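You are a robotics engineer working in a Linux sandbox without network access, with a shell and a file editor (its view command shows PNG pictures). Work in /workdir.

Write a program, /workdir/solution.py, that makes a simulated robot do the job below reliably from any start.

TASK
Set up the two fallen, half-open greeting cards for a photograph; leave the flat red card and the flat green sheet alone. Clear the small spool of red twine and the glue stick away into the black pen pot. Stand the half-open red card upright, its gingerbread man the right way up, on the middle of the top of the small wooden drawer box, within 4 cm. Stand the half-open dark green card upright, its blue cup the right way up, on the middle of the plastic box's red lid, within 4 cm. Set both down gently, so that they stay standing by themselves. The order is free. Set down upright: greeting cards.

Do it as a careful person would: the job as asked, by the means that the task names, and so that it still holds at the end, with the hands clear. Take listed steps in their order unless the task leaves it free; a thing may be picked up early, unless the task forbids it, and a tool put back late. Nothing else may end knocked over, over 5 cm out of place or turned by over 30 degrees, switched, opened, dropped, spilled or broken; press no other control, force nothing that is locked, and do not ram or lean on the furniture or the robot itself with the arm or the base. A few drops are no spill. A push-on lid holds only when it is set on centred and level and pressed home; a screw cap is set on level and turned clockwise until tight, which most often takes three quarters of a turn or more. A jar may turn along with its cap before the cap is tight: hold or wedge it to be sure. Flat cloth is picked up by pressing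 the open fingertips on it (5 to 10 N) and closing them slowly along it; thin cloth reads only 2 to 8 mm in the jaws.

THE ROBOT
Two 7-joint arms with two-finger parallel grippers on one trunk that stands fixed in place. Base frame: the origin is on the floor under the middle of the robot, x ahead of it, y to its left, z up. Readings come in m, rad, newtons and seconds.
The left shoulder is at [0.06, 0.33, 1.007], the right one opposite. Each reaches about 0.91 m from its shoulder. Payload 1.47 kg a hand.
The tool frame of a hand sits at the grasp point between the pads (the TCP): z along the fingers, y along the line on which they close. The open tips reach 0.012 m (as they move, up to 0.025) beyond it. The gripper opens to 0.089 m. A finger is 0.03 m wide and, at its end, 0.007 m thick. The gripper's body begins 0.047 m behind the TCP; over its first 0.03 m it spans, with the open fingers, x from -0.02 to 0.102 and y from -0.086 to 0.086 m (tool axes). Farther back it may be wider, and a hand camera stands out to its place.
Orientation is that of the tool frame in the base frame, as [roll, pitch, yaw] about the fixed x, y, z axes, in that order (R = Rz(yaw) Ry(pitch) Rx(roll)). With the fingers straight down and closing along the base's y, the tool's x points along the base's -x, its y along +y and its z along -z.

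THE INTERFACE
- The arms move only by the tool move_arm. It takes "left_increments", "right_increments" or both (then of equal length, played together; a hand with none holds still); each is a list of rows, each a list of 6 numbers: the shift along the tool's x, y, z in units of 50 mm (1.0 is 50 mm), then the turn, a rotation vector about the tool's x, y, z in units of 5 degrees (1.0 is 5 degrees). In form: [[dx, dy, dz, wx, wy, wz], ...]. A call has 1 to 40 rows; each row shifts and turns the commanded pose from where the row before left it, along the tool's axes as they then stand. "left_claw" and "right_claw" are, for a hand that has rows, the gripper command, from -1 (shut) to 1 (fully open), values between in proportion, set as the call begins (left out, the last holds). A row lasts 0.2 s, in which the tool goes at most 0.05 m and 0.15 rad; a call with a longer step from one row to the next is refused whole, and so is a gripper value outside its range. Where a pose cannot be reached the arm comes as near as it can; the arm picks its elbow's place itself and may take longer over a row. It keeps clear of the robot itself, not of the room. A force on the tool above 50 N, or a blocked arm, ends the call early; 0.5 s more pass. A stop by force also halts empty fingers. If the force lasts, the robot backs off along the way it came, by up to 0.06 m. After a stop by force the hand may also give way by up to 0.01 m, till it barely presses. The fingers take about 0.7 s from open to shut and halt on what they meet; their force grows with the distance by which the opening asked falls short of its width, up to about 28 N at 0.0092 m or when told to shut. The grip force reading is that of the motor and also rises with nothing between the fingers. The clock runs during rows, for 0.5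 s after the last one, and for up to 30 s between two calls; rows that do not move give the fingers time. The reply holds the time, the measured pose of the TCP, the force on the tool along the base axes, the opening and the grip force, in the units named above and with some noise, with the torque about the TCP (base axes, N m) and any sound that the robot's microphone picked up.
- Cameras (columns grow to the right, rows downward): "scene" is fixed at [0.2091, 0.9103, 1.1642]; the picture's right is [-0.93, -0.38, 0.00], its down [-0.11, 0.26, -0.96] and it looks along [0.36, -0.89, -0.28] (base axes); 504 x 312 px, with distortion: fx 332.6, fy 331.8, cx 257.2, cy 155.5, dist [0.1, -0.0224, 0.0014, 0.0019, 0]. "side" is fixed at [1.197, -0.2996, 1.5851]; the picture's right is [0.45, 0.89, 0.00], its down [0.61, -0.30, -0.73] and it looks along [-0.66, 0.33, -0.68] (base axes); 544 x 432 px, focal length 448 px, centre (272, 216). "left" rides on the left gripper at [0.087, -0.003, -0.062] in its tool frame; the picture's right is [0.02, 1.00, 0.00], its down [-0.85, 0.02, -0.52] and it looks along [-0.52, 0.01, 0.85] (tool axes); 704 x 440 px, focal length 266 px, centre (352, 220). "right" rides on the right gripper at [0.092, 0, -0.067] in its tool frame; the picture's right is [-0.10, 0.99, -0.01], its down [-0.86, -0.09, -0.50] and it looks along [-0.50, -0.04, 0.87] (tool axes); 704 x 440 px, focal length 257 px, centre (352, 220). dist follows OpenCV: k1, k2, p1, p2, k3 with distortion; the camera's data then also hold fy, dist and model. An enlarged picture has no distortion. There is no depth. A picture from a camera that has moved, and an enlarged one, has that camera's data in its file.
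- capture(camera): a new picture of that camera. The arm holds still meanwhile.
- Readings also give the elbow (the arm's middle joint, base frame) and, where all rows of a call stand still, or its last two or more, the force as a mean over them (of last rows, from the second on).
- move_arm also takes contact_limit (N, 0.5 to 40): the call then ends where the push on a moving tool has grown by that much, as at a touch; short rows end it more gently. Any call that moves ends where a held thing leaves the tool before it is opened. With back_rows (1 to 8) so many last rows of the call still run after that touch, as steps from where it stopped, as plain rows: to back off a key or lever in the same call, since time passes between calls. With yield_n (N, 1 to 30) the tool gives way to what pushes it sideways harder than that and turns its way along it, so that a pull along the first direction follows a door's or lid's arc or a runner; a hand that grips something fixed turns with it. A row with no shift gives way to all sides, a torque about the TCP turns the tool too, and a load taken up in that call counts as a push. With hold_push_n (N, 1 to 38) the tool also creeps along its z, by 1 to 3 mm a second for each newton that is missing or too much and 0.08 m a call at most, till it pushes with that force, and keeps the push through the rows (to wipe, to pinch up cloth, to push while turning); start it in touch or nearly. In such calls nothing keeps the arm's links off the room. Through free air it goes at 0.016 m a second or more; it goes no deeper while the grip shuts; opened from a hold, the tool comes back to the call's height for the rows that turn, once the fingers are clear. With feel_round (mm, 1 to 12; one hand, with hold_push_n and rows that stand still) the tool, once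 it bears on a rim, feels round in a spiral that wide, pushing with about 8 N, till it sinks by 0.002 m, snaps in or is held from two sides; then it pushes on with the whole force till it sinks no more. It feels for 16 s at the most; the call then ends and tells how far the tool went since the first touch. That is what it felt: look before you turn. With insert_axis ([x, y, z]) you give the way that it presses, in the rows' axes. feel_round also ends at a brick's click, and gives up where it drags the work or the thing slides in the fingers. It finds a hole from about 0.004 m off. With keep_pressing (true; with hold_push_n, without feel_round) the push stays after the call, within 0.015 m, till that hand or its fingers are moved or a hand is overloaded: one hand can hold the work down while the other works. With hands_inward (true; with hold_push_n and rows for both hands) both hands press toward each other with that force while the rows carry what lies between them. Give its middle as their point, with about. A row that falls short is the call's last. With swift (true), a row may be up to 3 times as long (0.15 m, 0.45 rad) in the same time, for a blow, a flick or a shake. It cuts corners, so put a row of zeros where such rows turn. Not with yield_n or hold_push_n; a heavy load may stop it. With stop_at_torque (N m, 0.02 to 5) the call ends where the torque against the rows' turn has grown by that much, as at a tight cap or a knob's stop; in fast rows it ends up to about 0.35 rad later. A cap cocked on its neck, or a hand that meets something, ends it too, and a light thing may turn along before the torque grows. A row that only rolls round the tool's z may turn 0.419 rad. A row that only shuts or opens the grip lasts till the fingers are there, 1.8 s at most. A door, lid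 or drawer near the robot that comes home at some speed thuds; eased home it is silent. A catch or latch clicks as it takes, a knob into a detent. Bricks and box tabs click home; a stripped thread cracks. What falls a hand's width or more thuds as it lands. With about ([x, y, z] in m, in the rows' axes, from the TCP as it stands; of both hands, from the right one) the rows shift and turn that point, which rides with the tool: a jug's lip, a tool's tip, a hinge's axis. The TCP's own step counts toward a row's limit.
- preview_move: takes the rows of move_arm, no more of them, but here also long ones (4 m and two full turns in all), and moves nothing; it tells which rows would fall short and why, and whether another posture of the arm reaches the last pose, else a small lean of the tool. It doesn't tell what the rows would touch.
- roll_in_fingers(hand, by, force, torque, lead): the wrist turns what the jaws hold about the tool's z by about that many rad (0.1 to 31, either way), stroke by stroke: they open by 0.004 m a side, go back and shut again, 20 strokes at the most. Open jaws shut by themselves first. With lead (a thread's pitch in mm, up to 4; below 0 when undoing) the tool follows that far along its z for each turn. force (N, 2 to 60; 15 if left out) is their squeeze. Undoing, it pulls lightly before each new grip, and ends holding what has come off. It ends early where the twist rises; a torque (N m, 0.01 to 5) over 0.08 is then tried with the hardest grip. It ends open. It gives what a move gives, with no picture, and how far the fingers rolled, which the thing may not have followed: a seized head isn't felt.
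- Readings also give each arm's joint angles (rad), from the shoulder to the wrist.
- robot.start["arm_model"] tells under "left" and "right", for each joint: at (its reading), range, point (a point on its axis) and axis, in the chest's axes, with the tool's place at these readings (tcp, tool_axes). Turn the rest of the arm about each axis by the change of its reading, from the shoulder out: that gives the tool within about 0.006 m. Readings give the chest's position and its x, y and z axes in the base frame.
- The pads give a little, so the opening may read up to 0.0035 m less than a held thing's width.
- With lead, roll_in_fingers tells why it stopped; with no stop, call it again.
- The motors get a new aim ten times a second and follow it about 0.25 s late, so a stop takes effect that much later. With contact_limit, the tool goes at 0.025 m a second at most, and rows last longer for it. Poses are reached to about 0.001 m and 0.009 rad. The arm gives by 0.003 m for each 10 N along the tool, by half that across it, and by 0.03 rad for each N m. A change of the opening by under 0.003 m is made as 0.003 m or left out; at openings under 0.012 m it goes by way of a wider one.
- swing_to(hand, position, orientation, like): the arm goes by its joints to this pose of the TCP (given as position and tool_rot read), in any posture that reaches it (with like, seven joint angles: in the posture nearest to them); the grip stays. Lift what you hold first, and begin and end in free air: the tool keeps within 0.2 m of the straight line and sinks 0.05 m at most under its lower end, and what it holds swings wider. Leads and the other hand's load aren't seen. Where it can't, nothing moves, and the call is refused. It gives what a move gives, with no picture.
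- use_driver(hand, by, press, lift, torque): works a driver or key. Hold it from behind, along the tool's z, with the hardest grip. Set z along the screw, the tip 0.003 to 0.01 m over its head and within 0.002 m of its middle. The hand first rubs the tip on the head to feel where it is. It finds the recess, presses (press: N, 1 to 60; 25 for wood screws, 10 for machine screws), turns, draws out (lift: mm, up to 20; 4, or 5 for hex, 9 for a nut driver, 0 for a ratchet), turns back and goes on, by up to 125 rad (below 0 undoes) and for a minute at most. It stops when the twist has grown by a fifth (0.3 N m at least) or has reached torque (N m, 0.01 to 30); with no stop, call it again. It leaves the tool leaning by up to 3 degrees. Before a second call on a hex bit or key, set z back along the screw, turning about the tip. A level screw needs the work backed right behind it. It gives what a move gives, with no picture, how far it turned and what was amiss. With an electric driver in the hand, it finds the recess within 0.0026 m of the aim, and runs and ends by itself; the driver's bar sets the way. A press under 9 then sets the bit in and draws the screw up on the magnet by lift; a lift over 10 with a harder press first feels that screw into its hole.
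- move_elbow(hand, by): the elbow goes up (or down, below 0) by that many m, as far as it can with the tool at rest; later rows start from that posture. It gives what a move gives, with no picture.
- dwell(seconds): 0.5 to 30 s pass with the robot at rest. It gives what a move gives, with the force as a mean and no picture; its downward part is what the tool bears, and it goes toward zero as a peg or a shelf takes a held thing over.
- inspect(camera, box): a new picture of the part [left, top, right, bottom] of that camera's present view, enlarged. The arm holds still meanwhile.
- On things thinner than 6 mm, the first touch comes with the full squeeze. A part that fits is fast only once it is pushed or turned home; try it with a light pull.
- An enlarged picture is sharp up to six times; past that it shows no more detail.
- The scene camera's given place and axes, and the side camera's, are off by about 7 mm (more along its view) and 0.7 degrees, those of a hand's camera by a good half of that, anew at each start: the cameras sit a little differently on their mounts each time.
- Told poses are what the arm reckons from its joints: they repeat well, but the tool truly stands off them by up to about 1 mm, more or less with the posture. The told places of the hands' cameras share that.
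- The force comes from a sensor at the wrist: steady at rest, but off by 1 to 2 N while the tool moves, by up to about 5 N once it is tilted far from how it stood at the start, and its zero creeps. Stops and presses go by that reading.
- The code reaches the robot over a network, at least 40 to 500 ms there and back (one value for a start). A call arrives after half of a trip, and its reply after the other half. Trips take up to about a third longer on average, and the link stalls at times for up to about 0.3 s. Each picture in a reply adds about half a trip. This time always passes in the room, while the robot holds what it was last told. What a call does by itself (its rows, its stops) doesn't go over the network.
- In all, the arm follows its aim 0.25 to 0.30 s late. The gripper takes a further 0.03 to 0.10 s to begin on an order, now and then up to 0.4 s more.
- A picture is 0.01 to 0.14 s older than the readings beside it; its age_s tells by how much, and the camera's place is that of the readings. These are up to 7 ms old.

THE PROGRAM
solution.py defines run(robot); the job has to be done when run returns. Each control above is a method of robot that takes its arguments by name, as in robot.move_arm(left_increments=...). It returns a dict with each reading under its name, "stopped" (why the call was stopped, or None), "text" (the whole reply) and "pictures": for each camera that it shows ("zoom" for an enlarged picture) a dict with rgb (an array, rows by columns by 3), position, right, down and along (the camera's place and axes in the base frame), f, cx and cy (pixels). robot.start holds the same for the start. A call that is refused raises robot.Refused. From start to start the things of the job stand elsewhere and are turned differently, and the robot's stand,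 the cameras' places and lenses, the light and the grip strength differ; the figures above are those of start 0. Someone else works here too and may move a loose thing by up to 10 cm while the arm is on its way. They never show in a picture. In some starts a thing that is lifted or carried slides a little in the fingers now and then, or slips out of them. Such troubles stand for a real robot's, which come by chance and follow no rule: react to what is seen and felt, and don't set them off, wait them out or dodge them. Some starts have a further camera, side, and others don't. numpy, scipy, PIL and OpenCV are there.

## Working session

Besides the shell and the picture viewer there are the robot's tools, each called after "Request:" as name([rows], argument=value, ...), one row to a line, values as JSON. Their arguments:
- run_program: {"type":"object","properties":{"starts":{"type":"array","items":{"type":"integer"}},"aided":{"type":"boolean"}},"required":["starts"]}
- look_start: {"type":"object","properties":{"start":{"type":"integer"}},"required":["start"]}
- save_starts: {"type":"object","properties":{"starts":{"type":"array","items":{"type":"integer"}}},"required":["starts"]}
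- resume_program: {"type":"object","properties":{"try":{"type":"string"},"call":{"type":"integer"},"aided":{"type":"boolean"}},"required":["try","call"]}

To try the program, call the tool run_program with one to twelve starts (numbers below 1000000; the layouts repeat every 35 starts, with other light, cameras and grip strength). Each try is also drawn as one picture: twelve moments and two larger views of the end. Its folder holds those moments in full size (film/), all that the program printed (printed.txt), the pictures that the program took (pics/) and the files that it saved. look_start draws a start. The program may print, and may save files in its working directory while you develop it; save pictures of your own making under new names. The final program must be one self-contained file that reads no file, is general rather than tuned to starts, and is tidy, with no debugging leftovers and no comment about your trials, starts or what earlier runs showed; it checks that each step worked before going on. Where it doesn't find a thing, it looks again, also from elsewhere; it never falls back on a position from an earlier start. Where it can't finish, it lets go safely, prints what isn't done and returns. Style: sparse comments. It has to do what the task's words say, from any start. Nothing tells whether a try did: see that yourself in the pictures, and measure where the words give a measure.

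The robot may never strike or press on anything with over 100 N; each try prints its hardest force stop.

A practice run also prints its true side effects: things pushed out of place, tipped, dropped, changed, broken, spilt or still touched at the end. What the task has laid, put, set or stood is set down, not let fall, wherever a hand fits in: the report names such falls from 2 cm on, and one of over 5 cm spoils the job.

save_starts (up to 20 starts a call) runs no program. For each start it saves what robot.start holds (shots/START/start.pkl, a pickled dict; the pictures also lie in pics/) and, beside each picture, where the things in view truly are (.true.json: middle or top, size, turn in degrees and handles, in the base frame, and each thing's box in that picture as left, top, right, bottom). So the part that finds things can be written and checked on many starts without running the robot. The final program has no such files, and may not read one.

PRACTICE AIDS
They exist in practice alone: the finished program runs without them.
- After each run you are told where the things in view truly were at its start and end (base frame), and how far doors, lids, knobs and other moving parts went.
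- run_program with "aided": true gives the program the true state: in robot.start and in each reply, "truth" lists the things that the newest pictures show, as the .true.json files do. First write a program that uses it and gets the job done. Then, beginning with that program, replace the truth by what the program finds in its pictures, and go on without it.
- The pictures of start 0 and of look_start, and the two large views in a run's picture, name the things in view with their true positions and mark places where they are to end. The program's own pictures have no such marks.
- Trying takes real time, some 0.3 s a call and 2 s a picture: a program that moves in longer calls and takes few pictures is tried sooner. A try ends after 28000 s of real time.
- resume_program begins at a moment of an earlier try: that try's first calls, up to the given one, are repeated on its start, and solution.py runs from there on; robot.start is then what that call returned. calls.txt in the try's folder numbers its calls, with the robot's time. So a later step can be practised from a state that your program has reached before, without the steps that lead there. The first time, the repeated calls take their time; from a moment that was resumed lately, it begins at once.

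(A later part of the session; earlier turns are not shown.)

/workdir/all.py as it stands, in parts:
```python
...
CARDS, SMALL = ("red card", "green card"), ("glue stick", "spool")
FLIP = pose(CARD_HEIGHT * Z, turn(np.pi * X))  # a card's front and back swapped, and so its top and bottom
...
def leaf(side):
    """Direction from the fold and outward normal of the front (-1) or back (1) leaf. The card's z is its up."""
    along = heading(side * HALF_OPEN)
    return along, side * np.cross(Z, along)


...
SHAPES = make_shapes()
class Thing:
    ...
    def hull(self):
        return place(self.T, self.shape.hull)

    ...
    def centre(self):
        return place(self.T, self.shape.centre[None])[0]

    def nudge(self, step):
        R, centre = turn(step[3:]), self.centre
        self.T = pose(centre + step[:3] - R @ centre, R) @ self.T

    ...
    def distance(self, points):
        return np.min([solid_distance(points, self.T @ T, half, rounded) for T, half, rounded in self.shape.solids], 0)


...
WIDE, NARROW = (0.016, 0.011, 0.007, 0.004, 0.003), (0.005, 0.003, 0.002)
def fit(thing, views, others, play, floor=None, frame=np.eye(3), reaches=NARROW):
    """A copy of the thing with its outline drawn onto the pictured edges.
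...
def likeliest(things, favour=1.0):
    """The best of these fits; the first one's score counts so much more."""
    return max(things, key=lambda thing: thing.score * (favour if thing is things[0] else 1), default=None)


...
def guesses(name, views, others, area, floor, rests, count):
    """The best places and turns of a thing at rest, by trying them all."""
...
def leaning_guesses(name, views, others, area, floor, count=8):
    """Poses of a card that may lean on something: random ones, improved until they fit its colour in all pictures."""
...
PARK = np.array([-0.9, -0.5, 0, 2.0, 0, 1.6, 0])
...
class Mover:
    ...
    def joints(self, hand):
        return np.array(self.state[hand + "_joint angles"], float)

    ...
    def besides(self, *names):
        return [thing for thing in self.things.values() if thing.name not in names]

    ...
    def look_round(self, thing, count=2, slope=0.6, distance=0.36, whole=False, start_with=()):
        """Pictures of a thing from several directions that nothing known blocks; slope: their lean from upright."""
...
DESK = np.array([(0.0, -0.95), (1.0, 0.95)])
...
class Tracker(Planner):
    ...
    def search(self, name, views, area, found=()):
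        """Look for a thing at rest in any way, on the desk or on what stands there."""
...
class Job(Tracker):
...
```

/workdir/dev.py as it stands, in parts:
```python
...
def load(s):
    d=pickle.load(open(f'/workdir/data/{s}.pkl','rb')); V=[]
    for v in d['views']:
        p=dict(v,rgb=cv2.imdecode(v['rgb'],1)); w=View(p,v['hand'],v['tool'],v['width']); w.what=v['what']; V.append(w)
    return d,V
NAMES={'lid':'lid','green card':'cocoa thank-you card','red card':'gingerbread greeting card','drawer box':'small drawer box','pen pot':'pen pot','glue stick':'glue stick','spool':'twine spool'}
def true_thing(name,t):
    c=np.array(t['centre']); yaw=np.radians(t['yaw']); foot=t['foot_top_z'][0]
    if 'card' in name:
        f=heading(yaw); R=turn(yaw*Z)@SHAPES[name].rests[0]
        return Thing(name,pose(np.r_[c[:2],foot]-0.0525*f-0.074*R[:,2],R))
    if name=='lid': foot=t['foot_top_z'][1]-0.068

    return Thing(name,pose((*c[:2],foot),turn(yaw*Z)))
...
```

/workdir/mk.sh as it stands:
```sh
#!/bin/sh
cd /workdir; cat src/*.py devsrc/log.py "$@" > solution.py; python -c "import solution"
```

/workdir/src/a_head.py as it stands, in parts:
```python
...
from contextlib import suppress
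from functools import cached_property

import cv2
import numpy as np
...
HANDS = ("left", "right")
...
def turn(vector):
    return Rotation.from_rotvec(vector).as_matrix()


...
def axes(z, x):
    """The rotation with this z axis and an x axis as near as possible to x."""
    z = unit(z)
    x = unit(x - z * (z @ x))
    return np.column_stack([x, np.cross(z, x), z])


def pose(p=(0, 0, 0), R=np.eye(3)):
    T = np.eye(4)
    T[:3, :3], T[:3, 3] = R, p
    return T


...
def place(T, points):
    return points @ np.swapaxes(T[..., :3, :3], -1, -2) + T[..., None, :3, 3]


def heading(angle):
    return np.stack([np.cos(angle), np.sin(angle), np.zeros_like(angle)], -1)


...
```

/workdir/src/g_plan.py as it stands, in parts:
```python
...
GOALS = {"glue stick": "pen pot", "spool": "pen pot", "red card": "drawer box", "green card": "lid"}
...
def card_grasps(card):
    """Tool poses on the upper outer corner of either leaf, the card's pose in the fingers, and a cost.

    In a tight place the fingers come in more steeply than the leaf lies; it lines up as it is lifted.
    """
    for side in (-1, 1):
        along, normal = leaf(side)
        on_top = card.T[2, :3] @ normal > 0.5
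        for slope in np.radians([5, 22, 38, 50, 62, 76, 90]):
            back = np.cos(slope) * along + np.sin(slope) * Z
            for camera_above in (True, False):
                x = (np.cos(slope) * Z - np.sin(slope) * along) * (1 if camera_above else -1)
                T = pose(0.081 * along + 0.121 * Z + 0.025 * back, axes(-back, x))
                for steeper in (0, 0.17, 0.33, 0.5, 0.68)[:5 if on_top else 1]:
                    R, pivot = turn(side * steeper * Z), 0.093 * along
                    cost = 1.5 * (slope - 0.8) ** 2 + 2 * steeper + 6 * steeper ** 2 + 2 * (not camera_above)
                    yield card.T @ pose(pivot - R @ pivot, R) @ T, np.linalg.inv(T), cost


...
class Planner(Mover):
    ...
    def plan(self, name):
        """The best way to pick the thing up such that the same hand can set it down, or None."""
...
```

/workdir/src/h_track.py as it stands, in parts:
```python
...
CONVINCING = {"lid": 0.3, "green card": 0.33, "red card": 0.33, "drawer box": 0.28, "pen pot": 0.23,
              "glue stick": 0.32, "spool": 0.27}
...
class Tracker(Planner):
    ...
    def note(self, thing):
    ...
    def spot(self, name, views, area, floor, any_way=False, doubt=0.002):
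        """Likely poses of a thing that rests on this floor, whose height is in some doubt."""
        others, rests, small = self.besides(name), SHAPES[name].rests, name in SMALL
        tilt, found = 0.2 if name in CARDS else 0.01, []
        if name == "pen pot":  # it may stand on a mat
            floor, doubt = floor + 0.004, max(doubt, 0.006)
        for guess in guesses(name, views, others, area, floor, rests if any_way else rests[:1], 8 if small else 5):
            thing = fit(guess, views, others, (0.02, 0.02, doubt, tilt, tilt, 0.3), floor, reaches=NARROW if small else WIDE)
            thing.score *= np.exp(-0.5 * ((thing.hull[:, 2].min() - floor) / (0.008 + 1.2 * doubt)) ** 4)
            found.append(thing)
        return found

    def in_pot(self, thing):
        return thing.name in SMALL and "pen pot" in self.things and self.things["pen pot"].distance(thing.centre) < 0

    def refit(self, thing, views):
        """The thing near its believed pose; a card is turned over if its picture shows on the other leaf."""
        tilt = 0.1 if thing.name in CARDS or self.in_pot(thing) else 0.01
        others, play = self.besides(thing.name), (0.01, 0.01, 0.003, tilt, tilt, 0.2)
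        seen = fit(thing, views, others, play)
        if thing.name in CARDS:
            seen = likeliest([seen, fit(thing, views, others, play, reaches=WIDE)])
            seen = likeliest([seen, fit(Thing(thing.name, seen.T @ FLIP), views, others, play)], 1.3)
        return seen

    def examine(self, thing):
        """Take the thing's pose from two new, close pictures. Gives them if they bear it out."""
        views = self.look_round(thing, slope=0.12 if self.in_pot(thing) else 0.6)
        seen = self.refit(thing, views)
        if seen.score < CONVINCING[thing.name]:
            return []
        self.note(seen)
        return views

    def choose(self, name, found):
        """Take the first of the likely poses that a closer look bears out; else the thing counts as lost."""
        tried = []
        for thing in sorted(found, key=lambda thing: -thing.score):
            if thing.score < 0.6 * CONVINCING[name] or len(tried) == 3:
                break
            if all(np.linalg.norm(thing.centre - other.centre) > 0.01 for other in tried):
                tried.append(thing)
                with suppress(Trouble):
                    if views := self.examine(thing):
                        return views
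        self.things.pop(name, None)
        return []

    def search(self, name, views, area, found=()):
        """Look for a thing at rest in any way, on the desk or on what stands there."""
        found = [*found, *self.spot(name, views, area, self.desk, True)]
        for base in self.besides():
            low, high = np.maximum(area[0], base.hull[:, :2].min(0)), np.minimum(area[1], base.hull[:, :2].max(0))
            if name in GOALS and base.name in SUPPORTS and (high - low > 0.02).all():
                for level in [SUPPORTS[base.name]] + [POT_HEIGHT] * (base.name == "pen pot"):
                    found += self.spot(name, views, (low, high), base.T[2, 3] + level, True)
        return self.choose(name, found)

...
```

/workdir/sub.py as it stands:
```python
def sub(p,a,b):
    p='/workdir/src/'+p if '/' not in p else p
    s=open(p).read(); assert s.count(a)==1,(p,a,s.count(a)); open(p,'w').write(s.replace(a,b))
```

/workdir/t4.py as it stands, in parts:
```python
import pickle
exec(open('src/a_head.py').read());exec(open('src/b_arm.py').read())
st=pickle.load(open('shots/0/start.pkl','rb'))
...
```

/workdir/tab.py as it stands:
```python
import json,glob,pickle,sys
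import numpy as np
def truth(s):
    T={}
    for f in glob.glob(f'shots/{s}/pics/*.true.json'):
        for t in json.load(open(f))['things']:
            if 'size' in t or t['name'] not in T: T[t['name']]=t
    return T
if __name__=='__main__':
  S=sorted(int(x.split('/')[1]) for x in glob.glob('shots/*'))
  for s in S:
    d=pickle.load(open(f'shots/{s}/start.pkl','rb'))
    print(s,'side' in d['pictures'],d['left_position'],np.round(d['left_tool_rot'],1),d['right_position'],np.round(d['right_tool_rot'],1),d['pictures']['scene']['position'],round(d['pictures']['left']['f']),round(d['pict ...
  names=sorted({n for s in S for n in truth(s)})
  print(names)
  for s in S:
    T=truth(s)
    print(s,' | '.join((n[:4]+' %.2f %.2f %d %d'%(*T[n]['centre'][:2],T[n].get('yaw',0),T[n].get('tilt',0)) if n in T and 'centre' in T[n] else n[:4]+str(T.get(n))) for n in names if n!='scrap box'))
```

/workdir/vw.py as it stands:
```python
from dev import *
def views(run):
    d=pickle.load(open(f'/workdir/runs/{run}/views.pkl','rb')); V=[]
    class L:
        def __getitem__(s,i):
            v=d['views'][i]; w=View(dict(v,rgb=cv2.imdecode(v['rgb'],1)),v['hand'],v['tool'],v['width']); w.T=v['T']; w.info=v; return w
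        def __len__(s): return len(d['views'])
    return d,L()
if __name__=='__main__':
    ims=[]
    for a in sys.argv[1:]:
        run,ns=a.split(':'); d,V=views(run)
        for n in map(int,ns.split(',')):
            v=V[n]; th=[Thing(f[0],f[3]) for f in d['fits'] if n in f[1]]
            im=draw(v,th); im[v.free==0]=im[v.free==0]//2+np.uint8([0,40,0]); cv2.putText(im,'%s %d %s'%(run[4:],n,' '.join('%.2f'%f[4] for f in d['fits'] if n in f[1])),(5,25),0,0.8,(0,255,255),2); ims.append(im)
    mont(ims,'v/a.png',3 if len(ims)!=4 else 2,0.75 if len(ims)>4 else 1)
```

```bash
cd /workdir && python - <<'E'
from sub import sub
sub('h_track.py','''        tilt, found = 0.2 if name in CARDS else 0.01, []
        if name == "pen pot":  # it may stand on a mat
            floor, doubt = floor + 0.004, max(doubt, 0.006)
        for guess in guesses(name, views, others, area, floor, rests if any_way else rests[:1], 8 if small else 5):
            thing = fit(guess, views, others, (0.02, 0.02, doubt, tilt, tilt, 0.3), floor, reaches=NARROW if small else WIDE)
            thing.score *= np.exp(-0.5 * ((thing.hull[:, 2].min() - floor) / (0.008 + 1.2 * doubt)) ** 4)
            found.append(thing)
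        return found
''','''        if name == "pen pot" or any_way and floor == self.desk:  # it may be on a mat
            floor, doubt = floor + 0.004, max(doubt, 0.006)
        found = []
        for guess in guesses(name, views, others, area, floor, rests if any_way else rests[:1], 8 if small else 5):
            play = (0.02, 0.02, doubt, *[2 * self.tilt_play(guess)] * 2, 0.3)
            thing = fit(guess, views, others, play, floor, reaches=NARROW if small else WIDE)
            thing.score *= np.exp(-0.5 * ((thing.hull[:, 2].min() - floor) / (0.008 + 1.2 * doubt)) ** 4)
            found.append(thing)
        return found

    def spot_leaning(self, name, views, area):
        others, play = self.besides(name), (0.01, 0.01, 0.01, 0.2, 0.2, 0.2)
        return [fit(Thing(name, T), views, others, play, reaches=WIDE)
                for guess in leaning_guesses(name, views, others, area, self.desk) for T in (guess.T, guess.T @ FLIP)]
''')
sub('h_track.py','''    def refit(self, thing, views):
        """The thing near its believed pose; a card is turned over if its picture shows on the other leaf."""
        tilt = 0.1 if thing.name in CARDS or self.in_pot(thing) else 0.01
        others, play = self.besides(thing.name), (0.01, 0.01, 0.003, tilt, tilt, 0.2)
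''','''    def tilt_play(self, thing):
        return 0.1 if thing.name in CARDS or self.in_pot(thing) or abs(thing.T[2, 2]) < 0.9 else 0.007

    def refit(self, thing, views):
        """The thing near its believed pose; a card is turned over if its picture shows on the other leaf."""
        others, play = self.besides(thing.name), (0.01, 0.01, 0.003, *[self.tilt_play(thing)] * 2, 0.2)
''')
sub('h_track.py','''        if seen.score < CONVINCING[thing.name]:
            return []
        self.note(seen)''','''        if seen.score < CONVINCING[thing.name] + 0.09 * (thing.name in CARDS):  # a flat sheet looks much like a card
            return []
        self.note(seen)''')
sub('h_track.py','''        found = [*found, *self.spot(name, views, area, self.desk, True)]
''','''        found = [*found, *self.spot(name, views, area, self.desk, True)]
        if name in CARDS:
            found += self.spot_leaning(name, views, area)
''')
E
./mk.sh; cat zz.py; cat t8.py; cat dev.py | head -60; for r in 023_start31 023_start11 023_start12; do echo $r; ./lg.sh $r 150 | grep -n -E "INJECTED|locate|search|->|TROUBLE" | head -40; done
```

```text
# python zz.py RUN:name:after_view ... : the closest view of a thing's true place, cropped
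from vw import *
ims=[]
for a in sys.argv[1:]:
    run,name,n0,n1=a.split(':'); d,V=views(run); name=[n for n in NAMES if n.startswith(name)][0]; C=[]
    for n in range(int(n0),min(int(n1),len(V))):
        v=d['views'][n]; t=v['truth'].get(NAMES[name])
        if not t: continue
        c=(np.array(t['centre'])-v['T'][:3,3])@v['T'][:3,:3]; u=c[:2]/c[2]*v['f']+(v['cx'],v['cy'])
        if c[2]>0 and 30<u[0]<674 and 30<u[1]<330: C.append((v['f']/c[2],n,u,t))
    for s,n,u,t in sorted(C,key=lambda c:-c[0])[:2]:
        r=s*(0.13 if name in CARDS else 0.08); k=160/r
        im=cv2.warpAffine(V[n].rgb[...,::-1],np.array([[k,0,160-k*u[0]],[0,k,160-k*u[1]]]),(320,320),flags=cv2.INTER_CUBIC)
        cv2.putText(im,'%s %d t%s'%(run[4:],n,t.get('tilt')),(3,18),0,0.6,(0,255,255),2); ims.append(im)
    print(a,t)
mont(ims,'v/a.png',4 if len(ims)<=8 else 6,1 if len(ims)<=8 else 0.8)
from dev import *
class Fake:
    def __init__(s,st): s.start=st
st=pickle.load(open('shots/0/start.pkl','rb'))
for s in [int(a) for a in sys.argv[1:]] or STARTS:
    d,V=load(s); views=[v for v in V if not v.what]; t0=time.time()
    J=Tracker(Fake(st)); J.desk=desk_height(views,DESK); line=''
    for doubt,names in ((0.01,[n for n in SHAPES if n not in SMALL]),(0.002,SHAPES)):
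        J.things={}; line=''
        for n in names:
            G=J.spot(n,views,DESK,J.desk,doubt=doubt); tt=true_thing(n,d['truth'][NAMES[n]])
            ok=[np.linalg.norm(g.centre-tt.centre)<0.02 for g in G]
            T=max([g.score for g,o in zip(G,ok) if o]+[0]); F=max([g.score for g,o in zip(G,ok) if not o]+[0])
            line+=' %s %.2f/%.2f%s'%(n[:3],T,F,'!' if F>0.7*T or T<0.6*CONVINCING[n] else ' ')
            best=likeliest(G)
            if best and best.score>0.6*CONVINCING[n]: J.things[n]=best
        calibrate(J.besides(),views,J.offsets)
        J.desk=np.median([t.hull[:,2].min() for t in J.besides('pen pot')])
        print('%2d'%s,line,'desk err %.1f'%(1e3*(J.desk-d['truth']['glue stick']['foot_top_z'][0])),'%.0fs'%(time.time()-t0),flush=True)
import pickle,sys,time,glob
import numpy as np,cv2
from mont import mont
src=''.join(open(f).read() for f in sorted(glob.glob('/workdir/src/*.py')))
exec(compile(src,'all.py','exec'),globals()); open('/workdir/all.py','w').write(src)
STARTS=sorted(int(f.split('/')[-1][:-4]) for f in glob.glob('/workdir/data/[0-9]*.pkl'))
def load(s):
    d=pickle.load(open(f'/workdir/data/{s}.pkl','rb')); V=[]
    for v in d['views']:
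        p=dict(v,rgb=cv2.imdecode(v['rgb'],1)); w=View(p,v['hand'],v['tool'],v['width']); w.what=v['what']; V.append(w)
    return d,V
NAMES={'lid':'lid','green card':'cocoa thank-you card','red card':'gingerbread greeting card','drawer box':'small drawer box','pen pot':'pen pot','glue stick':'glue stick','spool':'twine spool'}
def true_thing(name,t):
    c=np.array(t['centre']); yaw=np.radians(t['yaw']); foot=t['foot_top_z'][0]
    if 'card' in name:
        f=heading(yaw); R=turn(yaw*Z)@SHAPES[name].rests[0]
        return Thing(name,pose(np.r_[c[:2],foot]-0.0525*f-0.074*R[:,2],R))
    if name=='lid': foot=t['foot_top_z'][1]-0.068

    return Thing(name,pose((*c[:2],foot),turn(yaw*Z)))
def err(a,b):
    d=(a.centre-b.centre)*1e3; n=a.shape.turns
    w=np.degrees(turn_of(a.T[:3,:3]@b.T[:3,:3].T)); x=a.T[:3,0];y=b.T[:3,0]
    yaw=np.degrees(np.arctan2(x[1],x[0])-np.arctan2(y[1],y[0])); yaw=0 if n==0 else (yaw+180/n)%(360/n)-180/n
    return np.r_[d,yaw]
def draw(v,things,scale=1):
    im=cv2.resize(v.rgb[...,::-1],None,fx=scale,fy=scale,interpolation=cv2.INTER_CUBIC)
    for t in things:
        s=scan(t,v,v.free,0.004)
        for p in (v.project(s[0])+0.5)*scale-0.5: cv2.circle(im,tuple(np.int32(p*16)),20,(255,255,0),-1,cv2.LINE_AA,4)
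    return im
np.set_printoptions(suppress=True,linewidth=220)
023_start31
1: 125.2  -> desk 0.7608 lid [512.1, -174.0, 797.1] green card [468.2, -431.2, 777.1] red card [484.1, 14.6, 776.5] drawer box [734.9, -205.8, 825.9] pe
3: 125.2  -> left 1.0 tilt 27 steeper 0 cpu 1.6
9: 149.5 INJECTED DROP glue stick lift [591.1, 359.9, 968.2]
13: 159.1 locate glue stick
15: 170.9 search glue stick
17: 179.1  -> glu 0.22 [0.66 0.38 0.77] glu 0.18 [0.68 0.38 0.77] glu 0.18 [0.68 0.38 0.77] cpu 0.4
19: 179.1  -> left 3.4 tilt 0 steeper 0 cpu 2.3
31: 231.2 locate spool
33: 239.8 search spool
34: 239.8  -> spo 0.08 [0.73 0.18 0.78] spo 0.07 [0.82 0.04 0.78] spo 0.07 [0.8  0.02 0.78] cpu 0.0
36: 239.8  -> right 3.0 tilt 69 steeper 0 cpu 0.4
42: 270.8 INJECTED DROP red card swing [598.5, 24.7, 1045.6]
44: 275.0 carry TROUBLE the held thing left the tool
49: 283.3 locate red card
53: 291.5 search red card
57: 300.5  -> red 0.48 [0.63 0.   0.78] red 0.07 [0.71 0.01 0.78] red 0.06 [0.61 0.03 0.78] taken cpu 0.4
59: 300.5  -> none cpu 0.1
61: 300.5  -> right 1.1 tilt 65 steeper 0 cpu 0.6
65: 314.4 confirm TROUBLE the green card isn't where it should be
66: 314.4 take TROUBLE the green card isn't where it should be
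71: 321.9 locate green card
75: 330.6 search green card
79: 337.1  -> gre 0.57 [ 0.45 -0.38  0.78] gre 0.10 [ 0.41 -0.38  0.78] gre 0.07 [ 0.47 -0.43  0.78] taken cpu 0.4
81: 337.1  -> none cpu 0.1
83: 337.1  -> right 1.1 tilt 65 steeper 0 cpu 0.7
100: 389.6  -> none cpu 0.1
102: 434.1 search red card
106: 458.2  -> red 0.54 [0.63 0.   0.78] red 0.07 [ 0.61 -0.    0.78] red 0.05 [0.82 0.27 0.78] taken cpu 0.4
107: 458.2 search glue stick
110: 488.5  -> glu 0.24 [ 0.98 -0.    0.77] glu 0.23 [0.67 0.38 0.77] glu 0.18 [ 0.82 -0.02  0.78] cpu 0.8
112: 488.5  -> none cpu 0.1
114: 535.9 search red card
118: 559.8  -> red 0.55 [0.63 0.   0.78] red 0.38 [0.7  0.69 0.78] red 0.05 [0.75 0.27 0.78] taken cpu 0.4
119: 559.8 search glue stick
121: 580.6  -> glu 0.22 [ 0.99 -0.    0.77] glu 0.19 [ 0.82 -0.01  0.78] glu 0.18 [0.67 0.38 0.77] cpu 0.4
123: 580.6  -> none cpu 0.1
125: 617.9 search red card
129: 643.1  -> red 0.49 [0.63 0.   0.78] red 0.33 [0.7  0.68 0.78] red 0.13 [0.78 0.27 0.78] taken cpu 0.4
130: 643.1 search glue stick
134: 670.7  -> glu 0.22 [0.81 0.01 0.82] glu 0.21 [0.67 0.38 0.77] glu 0.20 [ 0.82 -0.01  0.78] cpu 1.1
023_start11
1: 122.6  -> desk 0.7602 lid [508.4, -81.8, 794.5] green card [489.9, -335.1, 774.6] red card [455.6, 109.8, 774.7] drawer box [728.0, -74.8, 823.8] pen
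3: 122.6  -> left 0.8 tilt 27 steeper 0 cpu 2.5
9: 151.0 INJECTED DROP glue stick swing [592.1, 325.8, 983.4]
11: 156.0 carry TROUBLE the held thing left the tool
14: 160.2 locate glue stick
16: 167.3 search glue stick
18: 174.0  -> glu 0.34 [0.54 0.39 0.77] glu 0.17 [0.75 0.25 0.82] glu 0.14 [0.74 0.22 0.82] taken cpu 0.3
20: 174.0  -> left 2.8 tilt 34 steeper 0 cpu 1.8
32: 217.5  -> left 2.7 tilt 0 steeper 0 cpu 4.0
43: 264.6 locate spool
45: 272.5 search spool
47: 279.2  -> spo 0.21 [0.77 0.24 0.79] spo 0.13 [0.69 0.32 0.78] spo 0.10 [0.7  0.33 0.78] cpu 0.3
49: 279.2  -> right 1.3 tilt 65 steeper 0 cpu 0.6
52: 290.5 confirm TROUBLE the red card isn't where it should be
53: 290.5 take TROUBLE the red card isn't where it should be
58: 299.6 locate red card
62: 308.1 search red card
66: 315.4  -> red 0.50 [0.42 0.15 0.77] red 0.04 [0.36 0.15 0.77] red 0.03 [0.45 0.1  0.77] taken cpu 0.4
68: 315.4  -> right 1.4 tilt 58 steeper 9 cpu 0.7
85: 375.2  -> right 1.2 tilt 65 steeper 0 cpu 0.7
91: 400.1 INJECTED DROP green card swing [505.1, -164.6, 970.1]
92: 404.1 carry TROUBLE the held thing left the tool
97: 409.2 locate green card
101: 418.1 search green card
102: 418.1  -> gre 0.06 [ 0.62 -0.22  0.78] gre 0.04 [ 0.58 -0.15  0.77] gre 0.04 [ 0.62 -0.17  0.84] cpu 0.0
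104: 465.2 search green card
108: 487.6  -> gre 0.21 [ 0.72 -0.38  0.78] gre 0.10 [ 0.57 -0.18  0.84] gre 0.07 [ 0.77 -0.4   0.78] cpu 0.4
110: 532.4 search green card
114: 556.7  -> gre 0.22 [ 0.72 -0.38  0.78] gre 0.11 [ 0.58 -0.18  0.84] gre 0.04 [ 0.75 -0.34  0.78] cpu 0.4
116: 598.9 search green card
120: 617.5  -> gre 0.21 [ 0.72 -0.39  0.79] gre 0.11 [ 0.57 -0.18  0.84] gre 0.08 [ 0.72 -0.42  0.79] cpu 0.4
023_start12
1: 114.4  -> desk 0.7569 lid [562.0, -72.2, 791.1] green card [544.2, -324.0, 771.0] red card [514.3, 121.5, 771.0] drawer box [775.4, -68.0, 821.7] pen
3: 114.4  -> left 0.5 tilt 14 steeper 0 cpu 2.5
9: 138.9 INJECTED DROP glue stick swing [714.6, 244.5, 966.0]
11: 143.7 carry TROUBLE the held thing left the tool
14: 147.6 locate glue stick
16: 154.6 search glue stick
19: 164.5  -> glu 0.20 [0.68 0.17 0.81] glu 0.20 [0.65 0.24 0.77] glu 0.17 [0.65 0.24 0.77] cpu 0.7
21: 164.5  -> left 3.4 tilt 0 steeper 0 cpu 2.8
32: 204.8 locate spool
34: 212.9 search spool
36: 218.2  -> spo 0.45 [0.75 0.18 0.78] spo 0.39 [0.75 0.18 0.79] spo 0.19 [0.76 0.19 0.77] taken cpu 0.3
38: 218.2  -> right 2.0 tilt 65 steeper 0 cpu 0.5
44: 239.6 INJECTED DROP red card lift [511.6, 120.6, 932.3]
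50: 251.9 locate red card
54: 258.5 search red card
58: 265.2  -> red 0.59 [0.48 0.07 0.77] red 0.07 [0.47 0.11 0.78] red 0.06 [0.45 0.06 0.77] taken cpu 0.4
60: 265.2  -> right 1.3 tilt 65 steeper 0 cpu 0.7
77: 316.4  -> right 1.3 tilt 65 steeper 0 cpu 0.6
81: 326.6 confirm TROUBLE the green card isn't where it should be
82: 326.6 take TROUBLE the green card isn't where it should be
87: 332.8 locate green card
91: 339.6 search green card
95: 345.4  -> gre 0.55 [ 0.58 -0.39  0.77] gre 0.14 [ 0.58 -0.4   0.77] gre 0.09 [ 0.63 -0.38  0.77] taken cpu 0.4
97: 345.4  -> right 1.3 tilt 65 steeper 0 cpu 0.6
103: 365.7 INJECTED DROP green card swing [592.7, -283.3, 963.6]
105: 369.4 carry TROUBLE the held thing left the tool
110: 373.3 locate green card
114: 387.0 search green card
115: 387.0  -> gre 0.13 [ 0.63 -0.23  0.78] gre 0.08 [ 0.67 -0.17  0.77] gre 0.06 [ 0.76 -0.39  0.77] cpu 0.0
117: 437.8 search green card
124: 462.5  -> gre 0.25 [ 0.63 -0.23  0.77] gre 0.24 [ 0.63 -0.23  0.78] gre 0.22 [ 0.78 -0.37  0.77] cpu 0.8
125: 462.5 search glue stick
127: 476.3  -> glu 0.23 [0.65 0.24 0.77] glu 0.23 [0.72 0.21 0.82] glu 0.23 [0.48 0.9  0.81] taken cpu 0.4
129: 476.3  -> left 2.7 tilt 20 steeper 0 cpu 1.6
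138: 502.6 confirm TROUBLE the pen pot isn't where it should be
139: 502.6 carry TROUBLE the pen pot isn't where it should be
142: 502.6 locate pen pot
144: 515.0 search pen pot
146: 520.2  -> pen 0.47 [0.74 0.18 0.81] pen 0.46 [0.74 0.18 0.81] pen 0.16 [0.7  0.33 0.81] taken cpu 0.3
149: 524.3 locate spool
```

```bash
cd /workdir && for r in 023_start31 023_start11 023_start12 023_start17; do echo $r; grep -E "INJECTED|fit (glue|spool).*, .*\] [0-9]\.[0-9]+/" runs/$r/log.txt | grep -E "INJ|\[[0-9]+, [0-9, ]+\] [0-9]" | cut -c1-170 | head -24; done
```

```text
023_start31
 118.4   fit glue stick [22, 23] 0.67/0.60 step [-1.3, 1.1, 0.7] [0.0, 0.0, 0.4] err [-0.3, -0.0, -0.8] 0
 125.2   fit spool [24, 25] 0.59/0.59 step [0.2, 0.6, 1.2] [0.0, -0.0, 0.1] err [0.4, -0.4, -0.2] 0
 149.5 INJECTED DROP glue stick lift [591.1, 359.9, 968.2]
 159.1   fit glue stick [30, 31] 0.08/0.02 step [0.2, 0.2, -0.0] [0.0, -0.0, 0.0] err [-74.3, -16.9, 29.7] 83
 170.9   fit glue stick [32, 33, 34] 0.08/0.06 step [6.9, 8.6, 1.7] [-0.0, -0.0, 0.0] err [-67.6, -8.5, 31.4] 83
 179.1   fit glue stick [35, 36] 0.32/0.29 step [0.9, 2.0, 4.0] [-0.0, 0.0, -0.5] err [0.6, 1.3, -3.9] 83
 231.2   fit spool [44, 45] 0.28/0.00 step [0.9, -0.9, 0.0] [0.0, 0.2, -0.0] err [3.7, 1.1, -1.1] 90
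 239.8   fit spool [46, 47, 48] 0.13/0.02 step [0.3, -0.5, 0.0] [0.1, -0.1, 0.0] err [3.1, 1.5, -1.1] 90
 270.8 INJECTED DROP red card swing [598.5, 24.7, 1045.6]
 479.2   fit glue stick [93, 94] 0.25/0.21 step [6.3, 0.4, 0.1] [-0.0, -0.0, 1.6] err [325.3, -379.7, -8.0] 83
 488.5   fit glue stick [95, 96] 0.24/0.21 step [-1.9, -0.2, 2.0] [-0.0, 0.0, -0.4] err [0.5, -0.3, -5.9] 83
 580.6   fit glue stick [110, 111] 0.23/0.20 step [1.3, 0.3, 0.2] [-0.0, -0.0, 0.6] err [324.9, -379.9, -7.9] 83
 655.3   fit glue stick [122, 123] 0.23/0.18 step [5.3, 5.7, -1.8] [-0.4, -0.4, -0.0] err [147.1, -364.3, 37.5] 83
 661.6   fit glue stick [124, 125] 0.23/0.20 step [-0.5, -0.8, 0.3] [0.0, -0.0, -0.3] err [1.8, 0.0, -7.6] 83
 670.7   fit glue stick [126, 127] 0.23/0.20 step [-3.4, -6.5, -0.0] [0.0, -0.0, -1.7] err [152.8, -393.9, 3.1] 83
023_start11
 115.0   fit glue stick [22, 23] 0.69/0.65 step [0.3, 0.4, 0.5] [0.0, 0.0, 0.1] err [0.4, -0.1, 0.3] 0
 122.6   fit spool [24, 25] 0.53/0.53 step [0.1, 0.6, 0.2] [-0.0, 0.0, -0.0] err [0.5, 0.5, 0.1] 0
 151.0 INJECTED DROP glue stick swing [592.1, 325.8, 983.4]
 160.2   fit glue stick [30, 31] 0.09/0.00 step [0.5, -0.5, -0.0] [0.0, -0.0, -0.0] err [50.0, -62.7, 36.4] 90
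 167.3   fit glue stick [32, 33, 34] 0.14/0.01 step [8.5, -6.8, -0.0] [-0.0, -0.0, 0.0] err [58.0, -69.1, 36.3] 90
 174.0   fit glue stick [35, 36] 0.60/0.56 step [0.4, 0.4, 0.0] [-0.0, -0.0, 0.3] err [-0.0, 0.7, -0.6] 90
 217.5   fit glue stick [43, 44] 0.65/0.47 step [-0.0, 0.5, 0.4] [0.1, 0.0, -0.0] err [0.5, 0.1, 0.4] 180
 264.6   fit spool [51, 52] 0.14/0.00 step [0.0, 1.2, 0.0] [0.2, 0.2, 0.1] err [-13.6, -4.5, -0.4] 90
 272.5   fit spool [53, 54, 55] 0.09/0.01 step [-0.8, -0.6, -0.0] [-0.0, -0.2, 0.0] err [-14.4, -6.4, -0.5] 90
 279.2   fit spool [56, 57] 0.42/0.22 step [-0.5, -3.1, -0.1] [-0.4, 0.4, -3.8] err [-0.4, 0.5, -0.8] 90
 400.1 INJECTED DROP green card swing [505.1, -164.6, 970.1]
023_start12
 108.5   fit glue stick [22, 23] 0.71/0.67 step [-1.2, 0.7, 0.9] [0.0, -0.0, -0.9] err [0.2, 0.1, 1.4] 0
 114.4   fit spool [24, 25] 0.62/0.62 step [-1.5, 0.3, 0.6] [-0.0, -0.0, -0.0] err [0.4, 0.9, 1.2] 0
 138.9 INJECTED DROP glue stick swing [714.6, 244.5, 966.0]
 147.6   fit glue stick [30, 31] 0.18/0.14 step [-5.1, 7.3, -0.2] [-0.0, -0.0, 0.0] err [65.3, 14.2, 33.3] 95
 154.6   fit glue stick [32, 33, 34] 0.16/0.13 step [0.2, -0.6, 0.0] [-0.0, 0.0, 0.0] err [70.6, 6.3, 33.5] 95
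 160.4   fit glue stick [35, 36] 0.15/0.03 step [-1.7, -7.8, 0.2] [0.0, -0.0, 0.0] err [35.9, -71.7, 32.6] 95
 164.5   fit glue stick [37, 38] 0.33/0.29 step [1.3, -1.8, -0.1] [0.0, 0.0, 3.5] err [3.7, -1.3, -4.1] 95
 204.8   fit spool [45, 46] 0.11/0.06 step [1.1, 0.7, 0.0] [-0.2, -0.1, 0.0] err [8.4, 13.4, 1.2] 0
 212.9   fit spool [47, 48, 49] 0.39/0.39 step [-4.6, -12.1, 1.6] [-0.3, 0.2, 0.0] err [2.7, 0.6, 2.8] 0
 218.2   fit spool [50, 51] 0.83/0.50 step [0.3, -0.2, -0.1] [-0.6, -0.4, -0.0] err [1.7, -0.1, 1.0] 0
 239.6 INJECTED DROP red card lift [511.6, 120.6, 932.3]
 365.7 INJECTED DROP green card swing [592.7, -283.3, 963.6]
 476.3   fit glue stick [107, 108] 0.36/0.32 step [-0.3, -1.2, 1.3] [-0.0, -0.0, -0.7] err [1.7, -1.1, -2.1] 95
 524.3   fit spool [122, 123] 0.73/0.00 step [-0.0, -0.0, -0.3] [0.8, -0.5, 0.1] err [1.7, -0.2, 0.7] 0
 533.1   fit spool [124, 125, 126] 0.44/0.44 step [-0.7, 0.0, -0.3] [0.2, -0.4, 0.0] err [1.0, -0.1, 0.7] 0
 539.4   fit spool [127, 128] 0.74/0.05 step [0.6, -0.2, 0.0] [0.3, -0.1, 0.0] err [1.7, -0.2, 0.7] 0
 543.0   fit spool [129, 130] 0.39/0.14 step [-7.8, -8.1, 2.0] [0.3, 0.9, 0.0] err [2.4, -0.5, -8.2] 0
 575.4   fit glue stick [134, 135] 0.27/0.21 step [0.6, -0.5, -0.1] [0.1, -1.3, -0.0] err [-3.3, 3.4, -31.8] 8
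 585.3   fit glue stick [136, 137, 138] 0.20/0.14 step [2.0, 0.0, 0.0] [-0.5, 0.1, 0.0] err [-1.9, 4.0, -31.8] 8
 592.4   fit glue stick [139, 140] 0.16/0.13 step [1.2, 0.4, -0.1] [-0.0, -0.0, -0.0] err [-63.6, 34.5, -42.7] 8
 595.7   fit glue stick [141, 142] 0.18/0.13 step [6.4, -9.7, 0.0] [0.2, -0.7, 0.0] err [-35.9, 3.4, -32.0] 8
023_start17
  99.9   fit glue stick [22, 23] 0.70/0.54 step [0.3, -0.1, -0.1] [0.0, 0.0, 0.5] err [-0.2, -0.6, -0.3] 0
 104.3   fit spool [24, 25] 0.60/0.60 step [0.4, 0.1, 0.5] [-0.0, 0.0, 0.2] err [0.3, 0.3, 0.1] 0
 122.8 INJECTED DROP glue stick lift [495.8, 261.5, 978.4]
 130.3   fit glue stick [30, 31] 0.09/0.00 step [-0.1, -0.3, 0.0] [-0.0, 0.0, -0.0] err [-74.2, 30.5, 36.2] 90
 136.3   fit glue stick [32, 33, 34] 0.09/0.04 step [10.6, 2.4, -0.0] [-0.0, -0.0, 0.0] err [-63.4, 33.1, 36.2] 90
 142.0   fit glue stick [35, 36] 0.63/0.58 step [-0.2, 0.2, 0.8] [0.0, 0.0, 0.4] err [-0.3, 0.0, -0.1] 90
 184.1   fit glue stick [43, 44] 0.71/0.60 step [-0.7, -1.9, -0.0] [1.1, -0.3, -0.0] err [0.3, 1.0, -0.3] 180
 222.9   fit spool [51, 52] 0.68/0.68 step [-1.2, -1.7, 0.2] [-0.3, -0.1, -0.1] err [-0.3, -0.0, -0.6] 0
 251.8 INJECTED DROP red card hover [777.4, -104.6, 1041.1]
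 330.3 INJECTED DROP green card lift [516.6, -350.1, 943.9]
```

```bash
cd /workdir && cat > t23.py <<'E'
# offline search: RUN:name:wide0-wide1:close0
from vw import *
class Fake:
    def __init__(s,st): s.start=st
st=pickle.load(open('shots/0/start.pkl','rb'))
for a in sys.argv[1:]:
    run,name,w,c0=a.split(':'); d,V=views(run); name=[n for n in NAMES if n.startswith(name)][0]
    n0,n1=map(int,w.split('-')); vs=[V[n] for n in range(n0,n1+1)]; info=vs[0].info
    t=[v.info['truth'][NAMES[name]] for v in vs if NAMES[name] in v.info['truth']][0]; c=np.array(t['centre'])
    J=Tracker(Fake(st)); J.things={n:Thing(n,T) for n,T in info['things'].items()}; J.desk=info['desk']
    J.choose=lambda name,found: sorted(found,key=lambda t:-t.score); t0=time.time()
    F=J.search(name,vs,DESK if len(vs)>5 else c[:2]+np.array([[-0.16],[0.16]])+0.04)
    line=' | '.join('%.2f d%d t%d'%(f.score,1e3*np.linalg.norm(f.centre-c),np.degrees(np.arccos(f.T[2,2]))) for f in F[:4])
    if c0:
        f=J.refit([f for f in F if np.linalg.norm(f.centre-c)<0.03][0],[V[int(c0)],V[int(c0)+1]]); line+=' ==> %.2f d%d t%d'%(f.score,1e3*np.linalg.norm(f.centre-c),np.degrees(np.arccos(f.T[2,2])))
    print(a,'tilt',t['tilt'],'%.1fs'%(time.time()-t0),line)
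E
timeout 500 python t23.py 023_start31:glue:32-34:35 023_start11:glue:32-34:35 023_start12:glue:32-34:37 023_start17:glue:32-34:35 023_start31:glue:79-90:95 023_start11:spool:53-55:56 023_start12:spool:47-49:50; grep -E "fit green.*\[[0-9]+, [0-9]+, [0-9]+\]" runs/023_start1[12]/log.txt | cut -c1-120
```

```text
023_start31:glue:32-34:35 tilt 83 0.6s 0.41 d1 t87 | 0.40 d0 t87 | 0.32 d20 t88 | 0.15 d67 t0 ==> 0.60 d1 t84
023_start11:glue:32-34:35 tilt 90 0.6s 0.34 d1 t90 | 0.15 d117 t89 | 0.15 d195 t0 | 0.14 d97 t89 ==> 0.56 d0 t90
023_start12:glue:32-34:37 tilt 95 1.5s 0.28 d19 t89 | 0.25 d2 t90 | 0.22 d83 t0 | 0.21 d1 t90 ==> 0.37 d19 t88
023_start17:glue:32-34:35 tilt 90 0.6s 0.31 d2 t89 | 0.21 d127 t0 | 0.16 d154 t0 | 0.15 d112 t90 ==> 0.57 d0 t90
023_start31:glue:79-90:95 tilt 83 8.2s 0.45 d1 t85 | 0.23 d494 t90 | 0.18 d464 t0 | 0.18 d421 t90 ==> 0.64 d1 t83
023_start11:spool:53-55:56 tilt 90 0.7s 0.22 d1 t89 | 0.14 d102 t90 | 0.10 d79 t90 | 0.10 d173 t89 ==> 0.23 d0 t89
023_start12:spool:47-49:50 tilt 0 0.8s 0.45 d1 t0 | 0.41 d2 t0 | 0.27 d127 t89 | 0.07 d7 t90 ==> 0.49 d2 t0
runs/023_start11/log.txt: 418.1   fit green card [82, 83, 84] 0.03/0.01 step [10.4, 1.8, 1.7] [-0.0, 0.0, -0.0] err [-76
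runs/023_start11/log.txt: 418.1   fit green card [82, 83, 84] 0.03/0.01 step [10.3, 1.7, 1.7] [-0.0, -0.0, 0.4] err [-76
runs/023_start11/log.txt: 418.1   fit green card [82, 83, 84] 0.04/0.01 step [7.1, 1.7, 1.7] [-0.0, 0.1, 0.5] err [-69.6
runs/023_start12/log.txt: 339.6   fit green card [77, 78, 79] 0.05/0.02 step [6.7, -10.9, -0.1] [0.3, 0.5, -0.9] err [-2
runs/023_start12/log.txt: 339.6   fit green card [77, 78, 79] 0.05/0.02 step [6.6, -11.0, -0.1] [0.3, 0.4, -0.9] err [-2
runs/023_start12/log.txt: 339.6   fit green card [77, 78, 79] 0.05/0.01 step [0.6, 0.2, 0.0] [-0.0, 0.1, -0.2] err [-25.
runs/023_start12/log.txt: 387.0   fit green card [88, 89, 90] 0.03/0.03 step [7.1, 8.1, 1.7] [0.1, -0.1, 0.3] err [-22.3
runs/023_start12/log.txt: 387.0   fit green card [88, 89, 90] 0.03/0.03 step [7.3, 7.7, 1.7] [0.2, -0.0, 0.1] err [-22.1
runs/023_start12/log.txt: 387.0   fit green card [88, 89, 90] 0.04/0.02 step [0.3, -0.3, 0.0] [0.0, 0.0, -0.1] err [-21.
```

```bash
cd /workdir && python - <<'E'
from sub import sub
sub('h_track.py','''    def examine(self, thing):
        """Take the thing's pose from two new, close pictures. Gives them if they bear it out."""
        views = self.look_round(thing, slope=0.12 if self.in_pot(thing) else 0.6)
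        seen = self.refit(thing, views)
''','''    def examine(self, thing, *rivals):
        """Take the thing's pose from two new, close pictures. Gives them if they bear it out."""
        views = self.look_round(thing, slope=0.12 if self.in_pot(thing) else 0.6)
        seen = likeliest([self.refit(guess, views) for guess in (thing, *rivals)], 1.07)
''')
sub('h_track.py','''        tried = []
        for thing in sorted(found, key=lambda thing: -thing.score):
            if thing.score < 0.6 * CONVINCING[name] or len(tried) == 3:
                break
            if all(np.linalg.norm(thing.centre - other.centre) > 0.01 for other in tried):
                tried.append(thing)
                with suppress(Trouble):
                    if views := self.examine(thing):
                        return views
''','''        found = sorted((thing for thing in found if thing.score > 0.6 * CONVINCING[name]), key=lambda thing: -thing.score)
        for _ in range(3):
            near = [thing for thing in found if np.linalg.norm(thing.centre - found[0].centre) < 0.03]
            found = [thing for thing in found if thing not in near]
            with suppress(Trouble):
                if near and (views := self.examine(*near[:4])):
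                    return views
''')
sub('/workdir/t23.py',"f=J.refit([f for f in F if np.linalg.norm(f.centre-c)<0.03][0],[V[int(c0)],V[int(c0)+1]])","f=likeliest([J.refit(f,[V[int(c0)],V[int(c0)+1]]) for f in F if np.linalg.norm(f.centre-c)<0.03 and f.score>0.6*CONVINCING[name]][:4])")
E
timeout 500 python t23.py 023_start31:glue:32-34:35 023_start12:glue:32-34:37 023_start11:green:82-84: 023_start12:green:88-90:
```

```text
023_start31:glue:32-34:35 tilt 83 0.7s 0.41 d1 t87 | 0.40 d0 t87 | 0.32 d20 t88 | 0.15 d67 t0 ==> 0.60 d1 t84
023_start12:glue:32-34:37 tilt 95 1.6s 0.28 d19 t89 | 0.25 d2 t90 | 0.22 d83 t0 | 0.21 d1 t90 ==> 0.38 d2 t91
023_start11:green:82-84: tilt 146 3.5s 0.42 d14 t146 | 0.21 d13 t146 | 0.17 d14 t33 | 0.14 d14 t141
023_start12:green:88-90: tilt 77 3.5s 0.52 d13 t77 | 0.52 d13 t77 | 0.21 d13 t102 | 0.21 d13 t102
```

```bash
cd /workdir && python - <<'E'
from sub import sub
sub('g_plan.py','''    """Tool poses on the upper outer corner of either leaf, the card's pose in the fingers, and a cost.

    In a tight place the fingers come in more steeply than the leaf lies; it lines up as it is lifted.
    """
    for side in (-1, 1):
        along, normal = leaf(side)
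        on_top = card.T[2, :3] @ normal > 0.5
        for slope in np.radians([5, 22, 38, 50, 62, 76, 90]):
            back = np.cos(slope) * along + np.sin(slope) * Z
            for camera_above in (True, False):
                x = (np.cos(slope) * Z - np.sin(slope) * along) * (1 if camera_above else -1)
                T = pose(0.081 * along + 0.121 * Z + 0.025 * back, axes(-back, x))
                for steeper in (0, 0.17, 0.33, 0.5, 0.68)[:5 if on_top else 1]:
                    R, pivot = turn(side * steeper * Z), 0.093 * along
                    cost = 1.5 * (slope - 0.8) ** 2 + 2 * steeper + 6 * steeper ** 2 + 2 * (not camera_above)
                    yield card.T @ pose(pivot - R @ pivot, R) @ T, np.linalg.inv(T), cost
''','''    """Tool poses on the outer edge of either leaf, best at its top; the card's pose in the fingers; a cost.

    In a tight place the fingers come in more steeply than the leaf lies; it lines up as it is lifted.
    """
    holds = [(0.121, np.radians(slope)) for slope in (5, 22, 38, 50, 62, 76, 90)]
    holds += [(height, np.radians(slope)) for height in (0.121, 0.085, 0.05) for slope in (-30, -12, 8, 30)]
    for side, (height, slope), camera_above in product((-1, 1), holds, (True, False)):
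        along, normal = leaf(side)
        back = np.cos(slope) * along + np.sin(slope) * Z
        x = (np.cos(slope) * Z - np.sin(slope) * along) * (1 if camera_above else -1)
        T = pose(0.081 * along + height * Z + 0.025 * back, axes(-back, x))
        cost = 1.5 * (slope - 0.8) ** 2 + 40 * (0.121 - height) + 2 * (not camera_above)
        for steeper in (0, 0.17, 0.33, 0.5, 0.68) if card.T[2, :3] @ normal > 0.5 else (0,):
            R, pivot = turn(side * steeper * Z), 0.093 * along
            yield card.T @ pose(pivot - R @ pivot, R) @ T, np.linalg.inv(T), cost + 2 * steeper + 6 * steeper ** 2
''')
sub('a_head.py','from functools import cached_property\n','from functools import cached_property\nfrom itertools import product\n')
sub('g_plan.py','[:80]]','[:200]]')
E
cat > t24.py <<'E'
# plans for a card dropped anywhere near, any yaw, either face
from dev import *
from tab import truth
class Fake:
    def __init__(s,st): s.start=st
name=sys.argv[1]; N=int(sys.argv[2]); bad=tot=0
for s in [int(a) for a in sys.argv[3:]] or range(35):
    rng=np.random.default_rng(s)
    st=pickle.load(open(f'shots/{s}/start.pkl','rb')); T=truth(s)
    P=Job(Fake(st)); P.state=dict(st,**{h+'_joint angles':PARK for h in HANDS})
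    P.things={n:true_thing(n,T[NAMES[n]]) for n in SHAPES}; P.desk=T['glue stick']['foot_top_z'][0]
    P.beds=[P.things[n] for n in CARDS]
    for k in list(GOALS)[:list(GOALS).index(name)]: P.things.pop(k)
    t0=P.things[name]; line=''; n=0
    while n<N:
        d=rng.uniform(0.0,0.15)*heading(rng.uniform(0,2*np.pi)); yaw=rng.uniform(-np.pi,np.pi); f=rng.random()<0.5
        th=Thing(name,t0.T@FLIP if f else t0.T); th.nudge(np.r_[d,0,0,yaw])
        if min(o.distance(place(th.T,th.shape.body)).min() for o in P.besides(name))<0.002 or th.centre[0]<0.36: continue
        n+=1; P.things[name]=th; t1=time.time(); p=P.plan(name); tot+=1; bad+=p is None
        line+=' %s'%('NONE%s top%d open%d'%(np.round(d[:2]*100).astype(int),np.degrees(np.arctan2(th.T[1,2],th.T[0,2])),np.degrees(np.arctan2(th.T[1,0],th.T[0,0]))) if p is None else '%s%.0f'%(p.hand[0],p.cost))
        if p is None and hasattr(P,'detour'):
            p=P.detour(name); line+='(%s %.0fs)'%('FAIL' if p is None else '%.0f'%p[0].cost,time.time()-t1)
    print('%2d'%s,line,flush=True)
print(bad,tot,'orig top %d open %d'%(np.degrees(np.arctan2(t0.T[1,2],t0.T[0,2])),np.degrees(np.arctan2(t0.T[1,0],t0.T[0,0]))))
E
(timeout 550 python t24.py "red card" 8 0 1 2 3 4 5 6 7 > /tmp/a.txt &  timeout 550 python t24.py "green card" 8 0 1 2 3 4 5 6 7 > /tmp/b.txt; wait); cat /tmp/a.txt /tmp/b.txt
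```

```text
 0  r2 l2 r1 l5 l1 l1 l6 r1
 1  l1 l1 NONE[8 1] top-79 open10 r1 r1 r10 l9 r1
 2  l1 r3 r1 l1 l4 r2 l1 l1
 3  l4 l4 r1 l3 l1 l2 r1 l6
 4  l2 l1 l1 NONE[10 -4] top70 open-19 r1 r2 r1 r1
 5  l6 l1 l1 l1 l3 l1 l2 l6
 6  l2 l1 l1 l2 l1 r2 l2 r3
 7  l1 l1 r1 l6 r2 r3 l1 l1
2 64 orig top -159 open -69
 0  NONE[10 -6] top-110 open-20 r2 NONE[13  3] top113 open23 r1 r6 r3 r1 r3
 1  r3 r2 r6 r1 r1 r4 r3 r3
 2  r6 r1 r2 r1 r1 r1 r1 r2
 3  r5 r2 r1 r4 r4 r1 r1 r1
 4  r1 r1 r1 r1 r2 NONE[10 -4] top85 open-4 r2 r1
 5  NONE[  4 -11] top68 open-21 r5 l5 l4 l4 l6 l2 NONE[13  2] top137 open47
 6  r1 r1 r7 r2 r4 r1 r2 r3
 7  r2 r2 r1 r1 r6 r5 r1 r1
5 64 orig top -158 open -68
```

```bash
cd /workdir && ./mk.sh && (timeout 550 python t11.py 0 1 2 3 4 5 6 7 8 9 | cut -c1-200)
```

```text
 0  | glu l 0.6 3s t14/5 l8 fall0 [-19   5] | spo l 2.5 5s t14/27 l13 fall68 [16 -3] | red r 1.6 1s a38 d0 s1 yaw-140 | gre r 1.2 1s a30 d0 s1 yaw-89
 1  | glu l 1.5 2s t42/46 l4 fall0 [20 -3] | spo l 3.2 2s t27/42 l14 fall85 [-14  -7] | red l 7.4 1s a8 d38 s1 yaw95 | gre r 1.2 2s a29 d0 s1 yaw-92
 2  | glu l 1.0 3s t27/19 l8 fall0 [-19   5] | spo l 2.5 4s t14/27 l14 fall68 [14 -5] | red r 2.2 1s a50 d18 s1 yaw-140 | gre r 1.2 2s a30 d0 s1 yaw-89
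 3  | glu l 0.8 3s t27/19 l8 fall0 [-15  13] | spo l 2.7 5s t14/27 l14 fall68 [ 11 -11] | red r 2.7 1s a50 d0 s1 yaw-158 | gre r 1.2 1s a29 d0 s1 yaw-85
 4  | glu l 1.2 2s t27/36 l8 fall0 [17 11] | spo l 3.5 2s t14/42 l27 fall81 [-16  -5] | red l 2.2 1s a37 d0 s1 yaw126 | gre r 1.5 1s a30 d0 s1 yaw108
 5  | glu l 0.8 3s t14/5 l8 fall0 [-19   7] | spo l 2.3 5s t14/14 l0 fall43 [10 -4] | red l 1.9 1s a37 d0 s1 yaw-120 | gre r 3.9 1s a38 d9 s1 yaw-138
 6  | glu l 0.7 3s t27/19 l8 fall0 [-19   6] | spo l 2.3 5s t14/27 l14 fall46 [16 -5] | red r 1.9 1s a37 d9 s1 yaw-126 | gre r 1.2 2s a30 d0 s1 yaw-101
 7  | glu l 0.6 3s t28/19 l8 fall0 [-19   6] | spo l 2.5 5s t14/27 l13 fall68 [16 -5] | red r 3.0 1s a50 d0 s1 yaw-137 | gre r 1.2 2s a29 d0 s1 yaw-86
 8  | glu l 0.7 3s t27/19 l8 fall0 [-19  -6] | spo l 2.4 5s t14/28 l14 fall68 [16  5] | red r 1.5 1s a38 d9 s1 yaw-134 | gre r 1.2 2s a29 d0 s1 yaw-92
 9  | glu r 0.6 4s t28/19 l8 fall0 [-12 -16] | spo r 2.5 7s t14/27 l13 fall68 [16  6] | red r 3.0 1s a50 d0 s1 yaw-149 | gre r 1.2 2s a30 d0 s1 yaw-89
```

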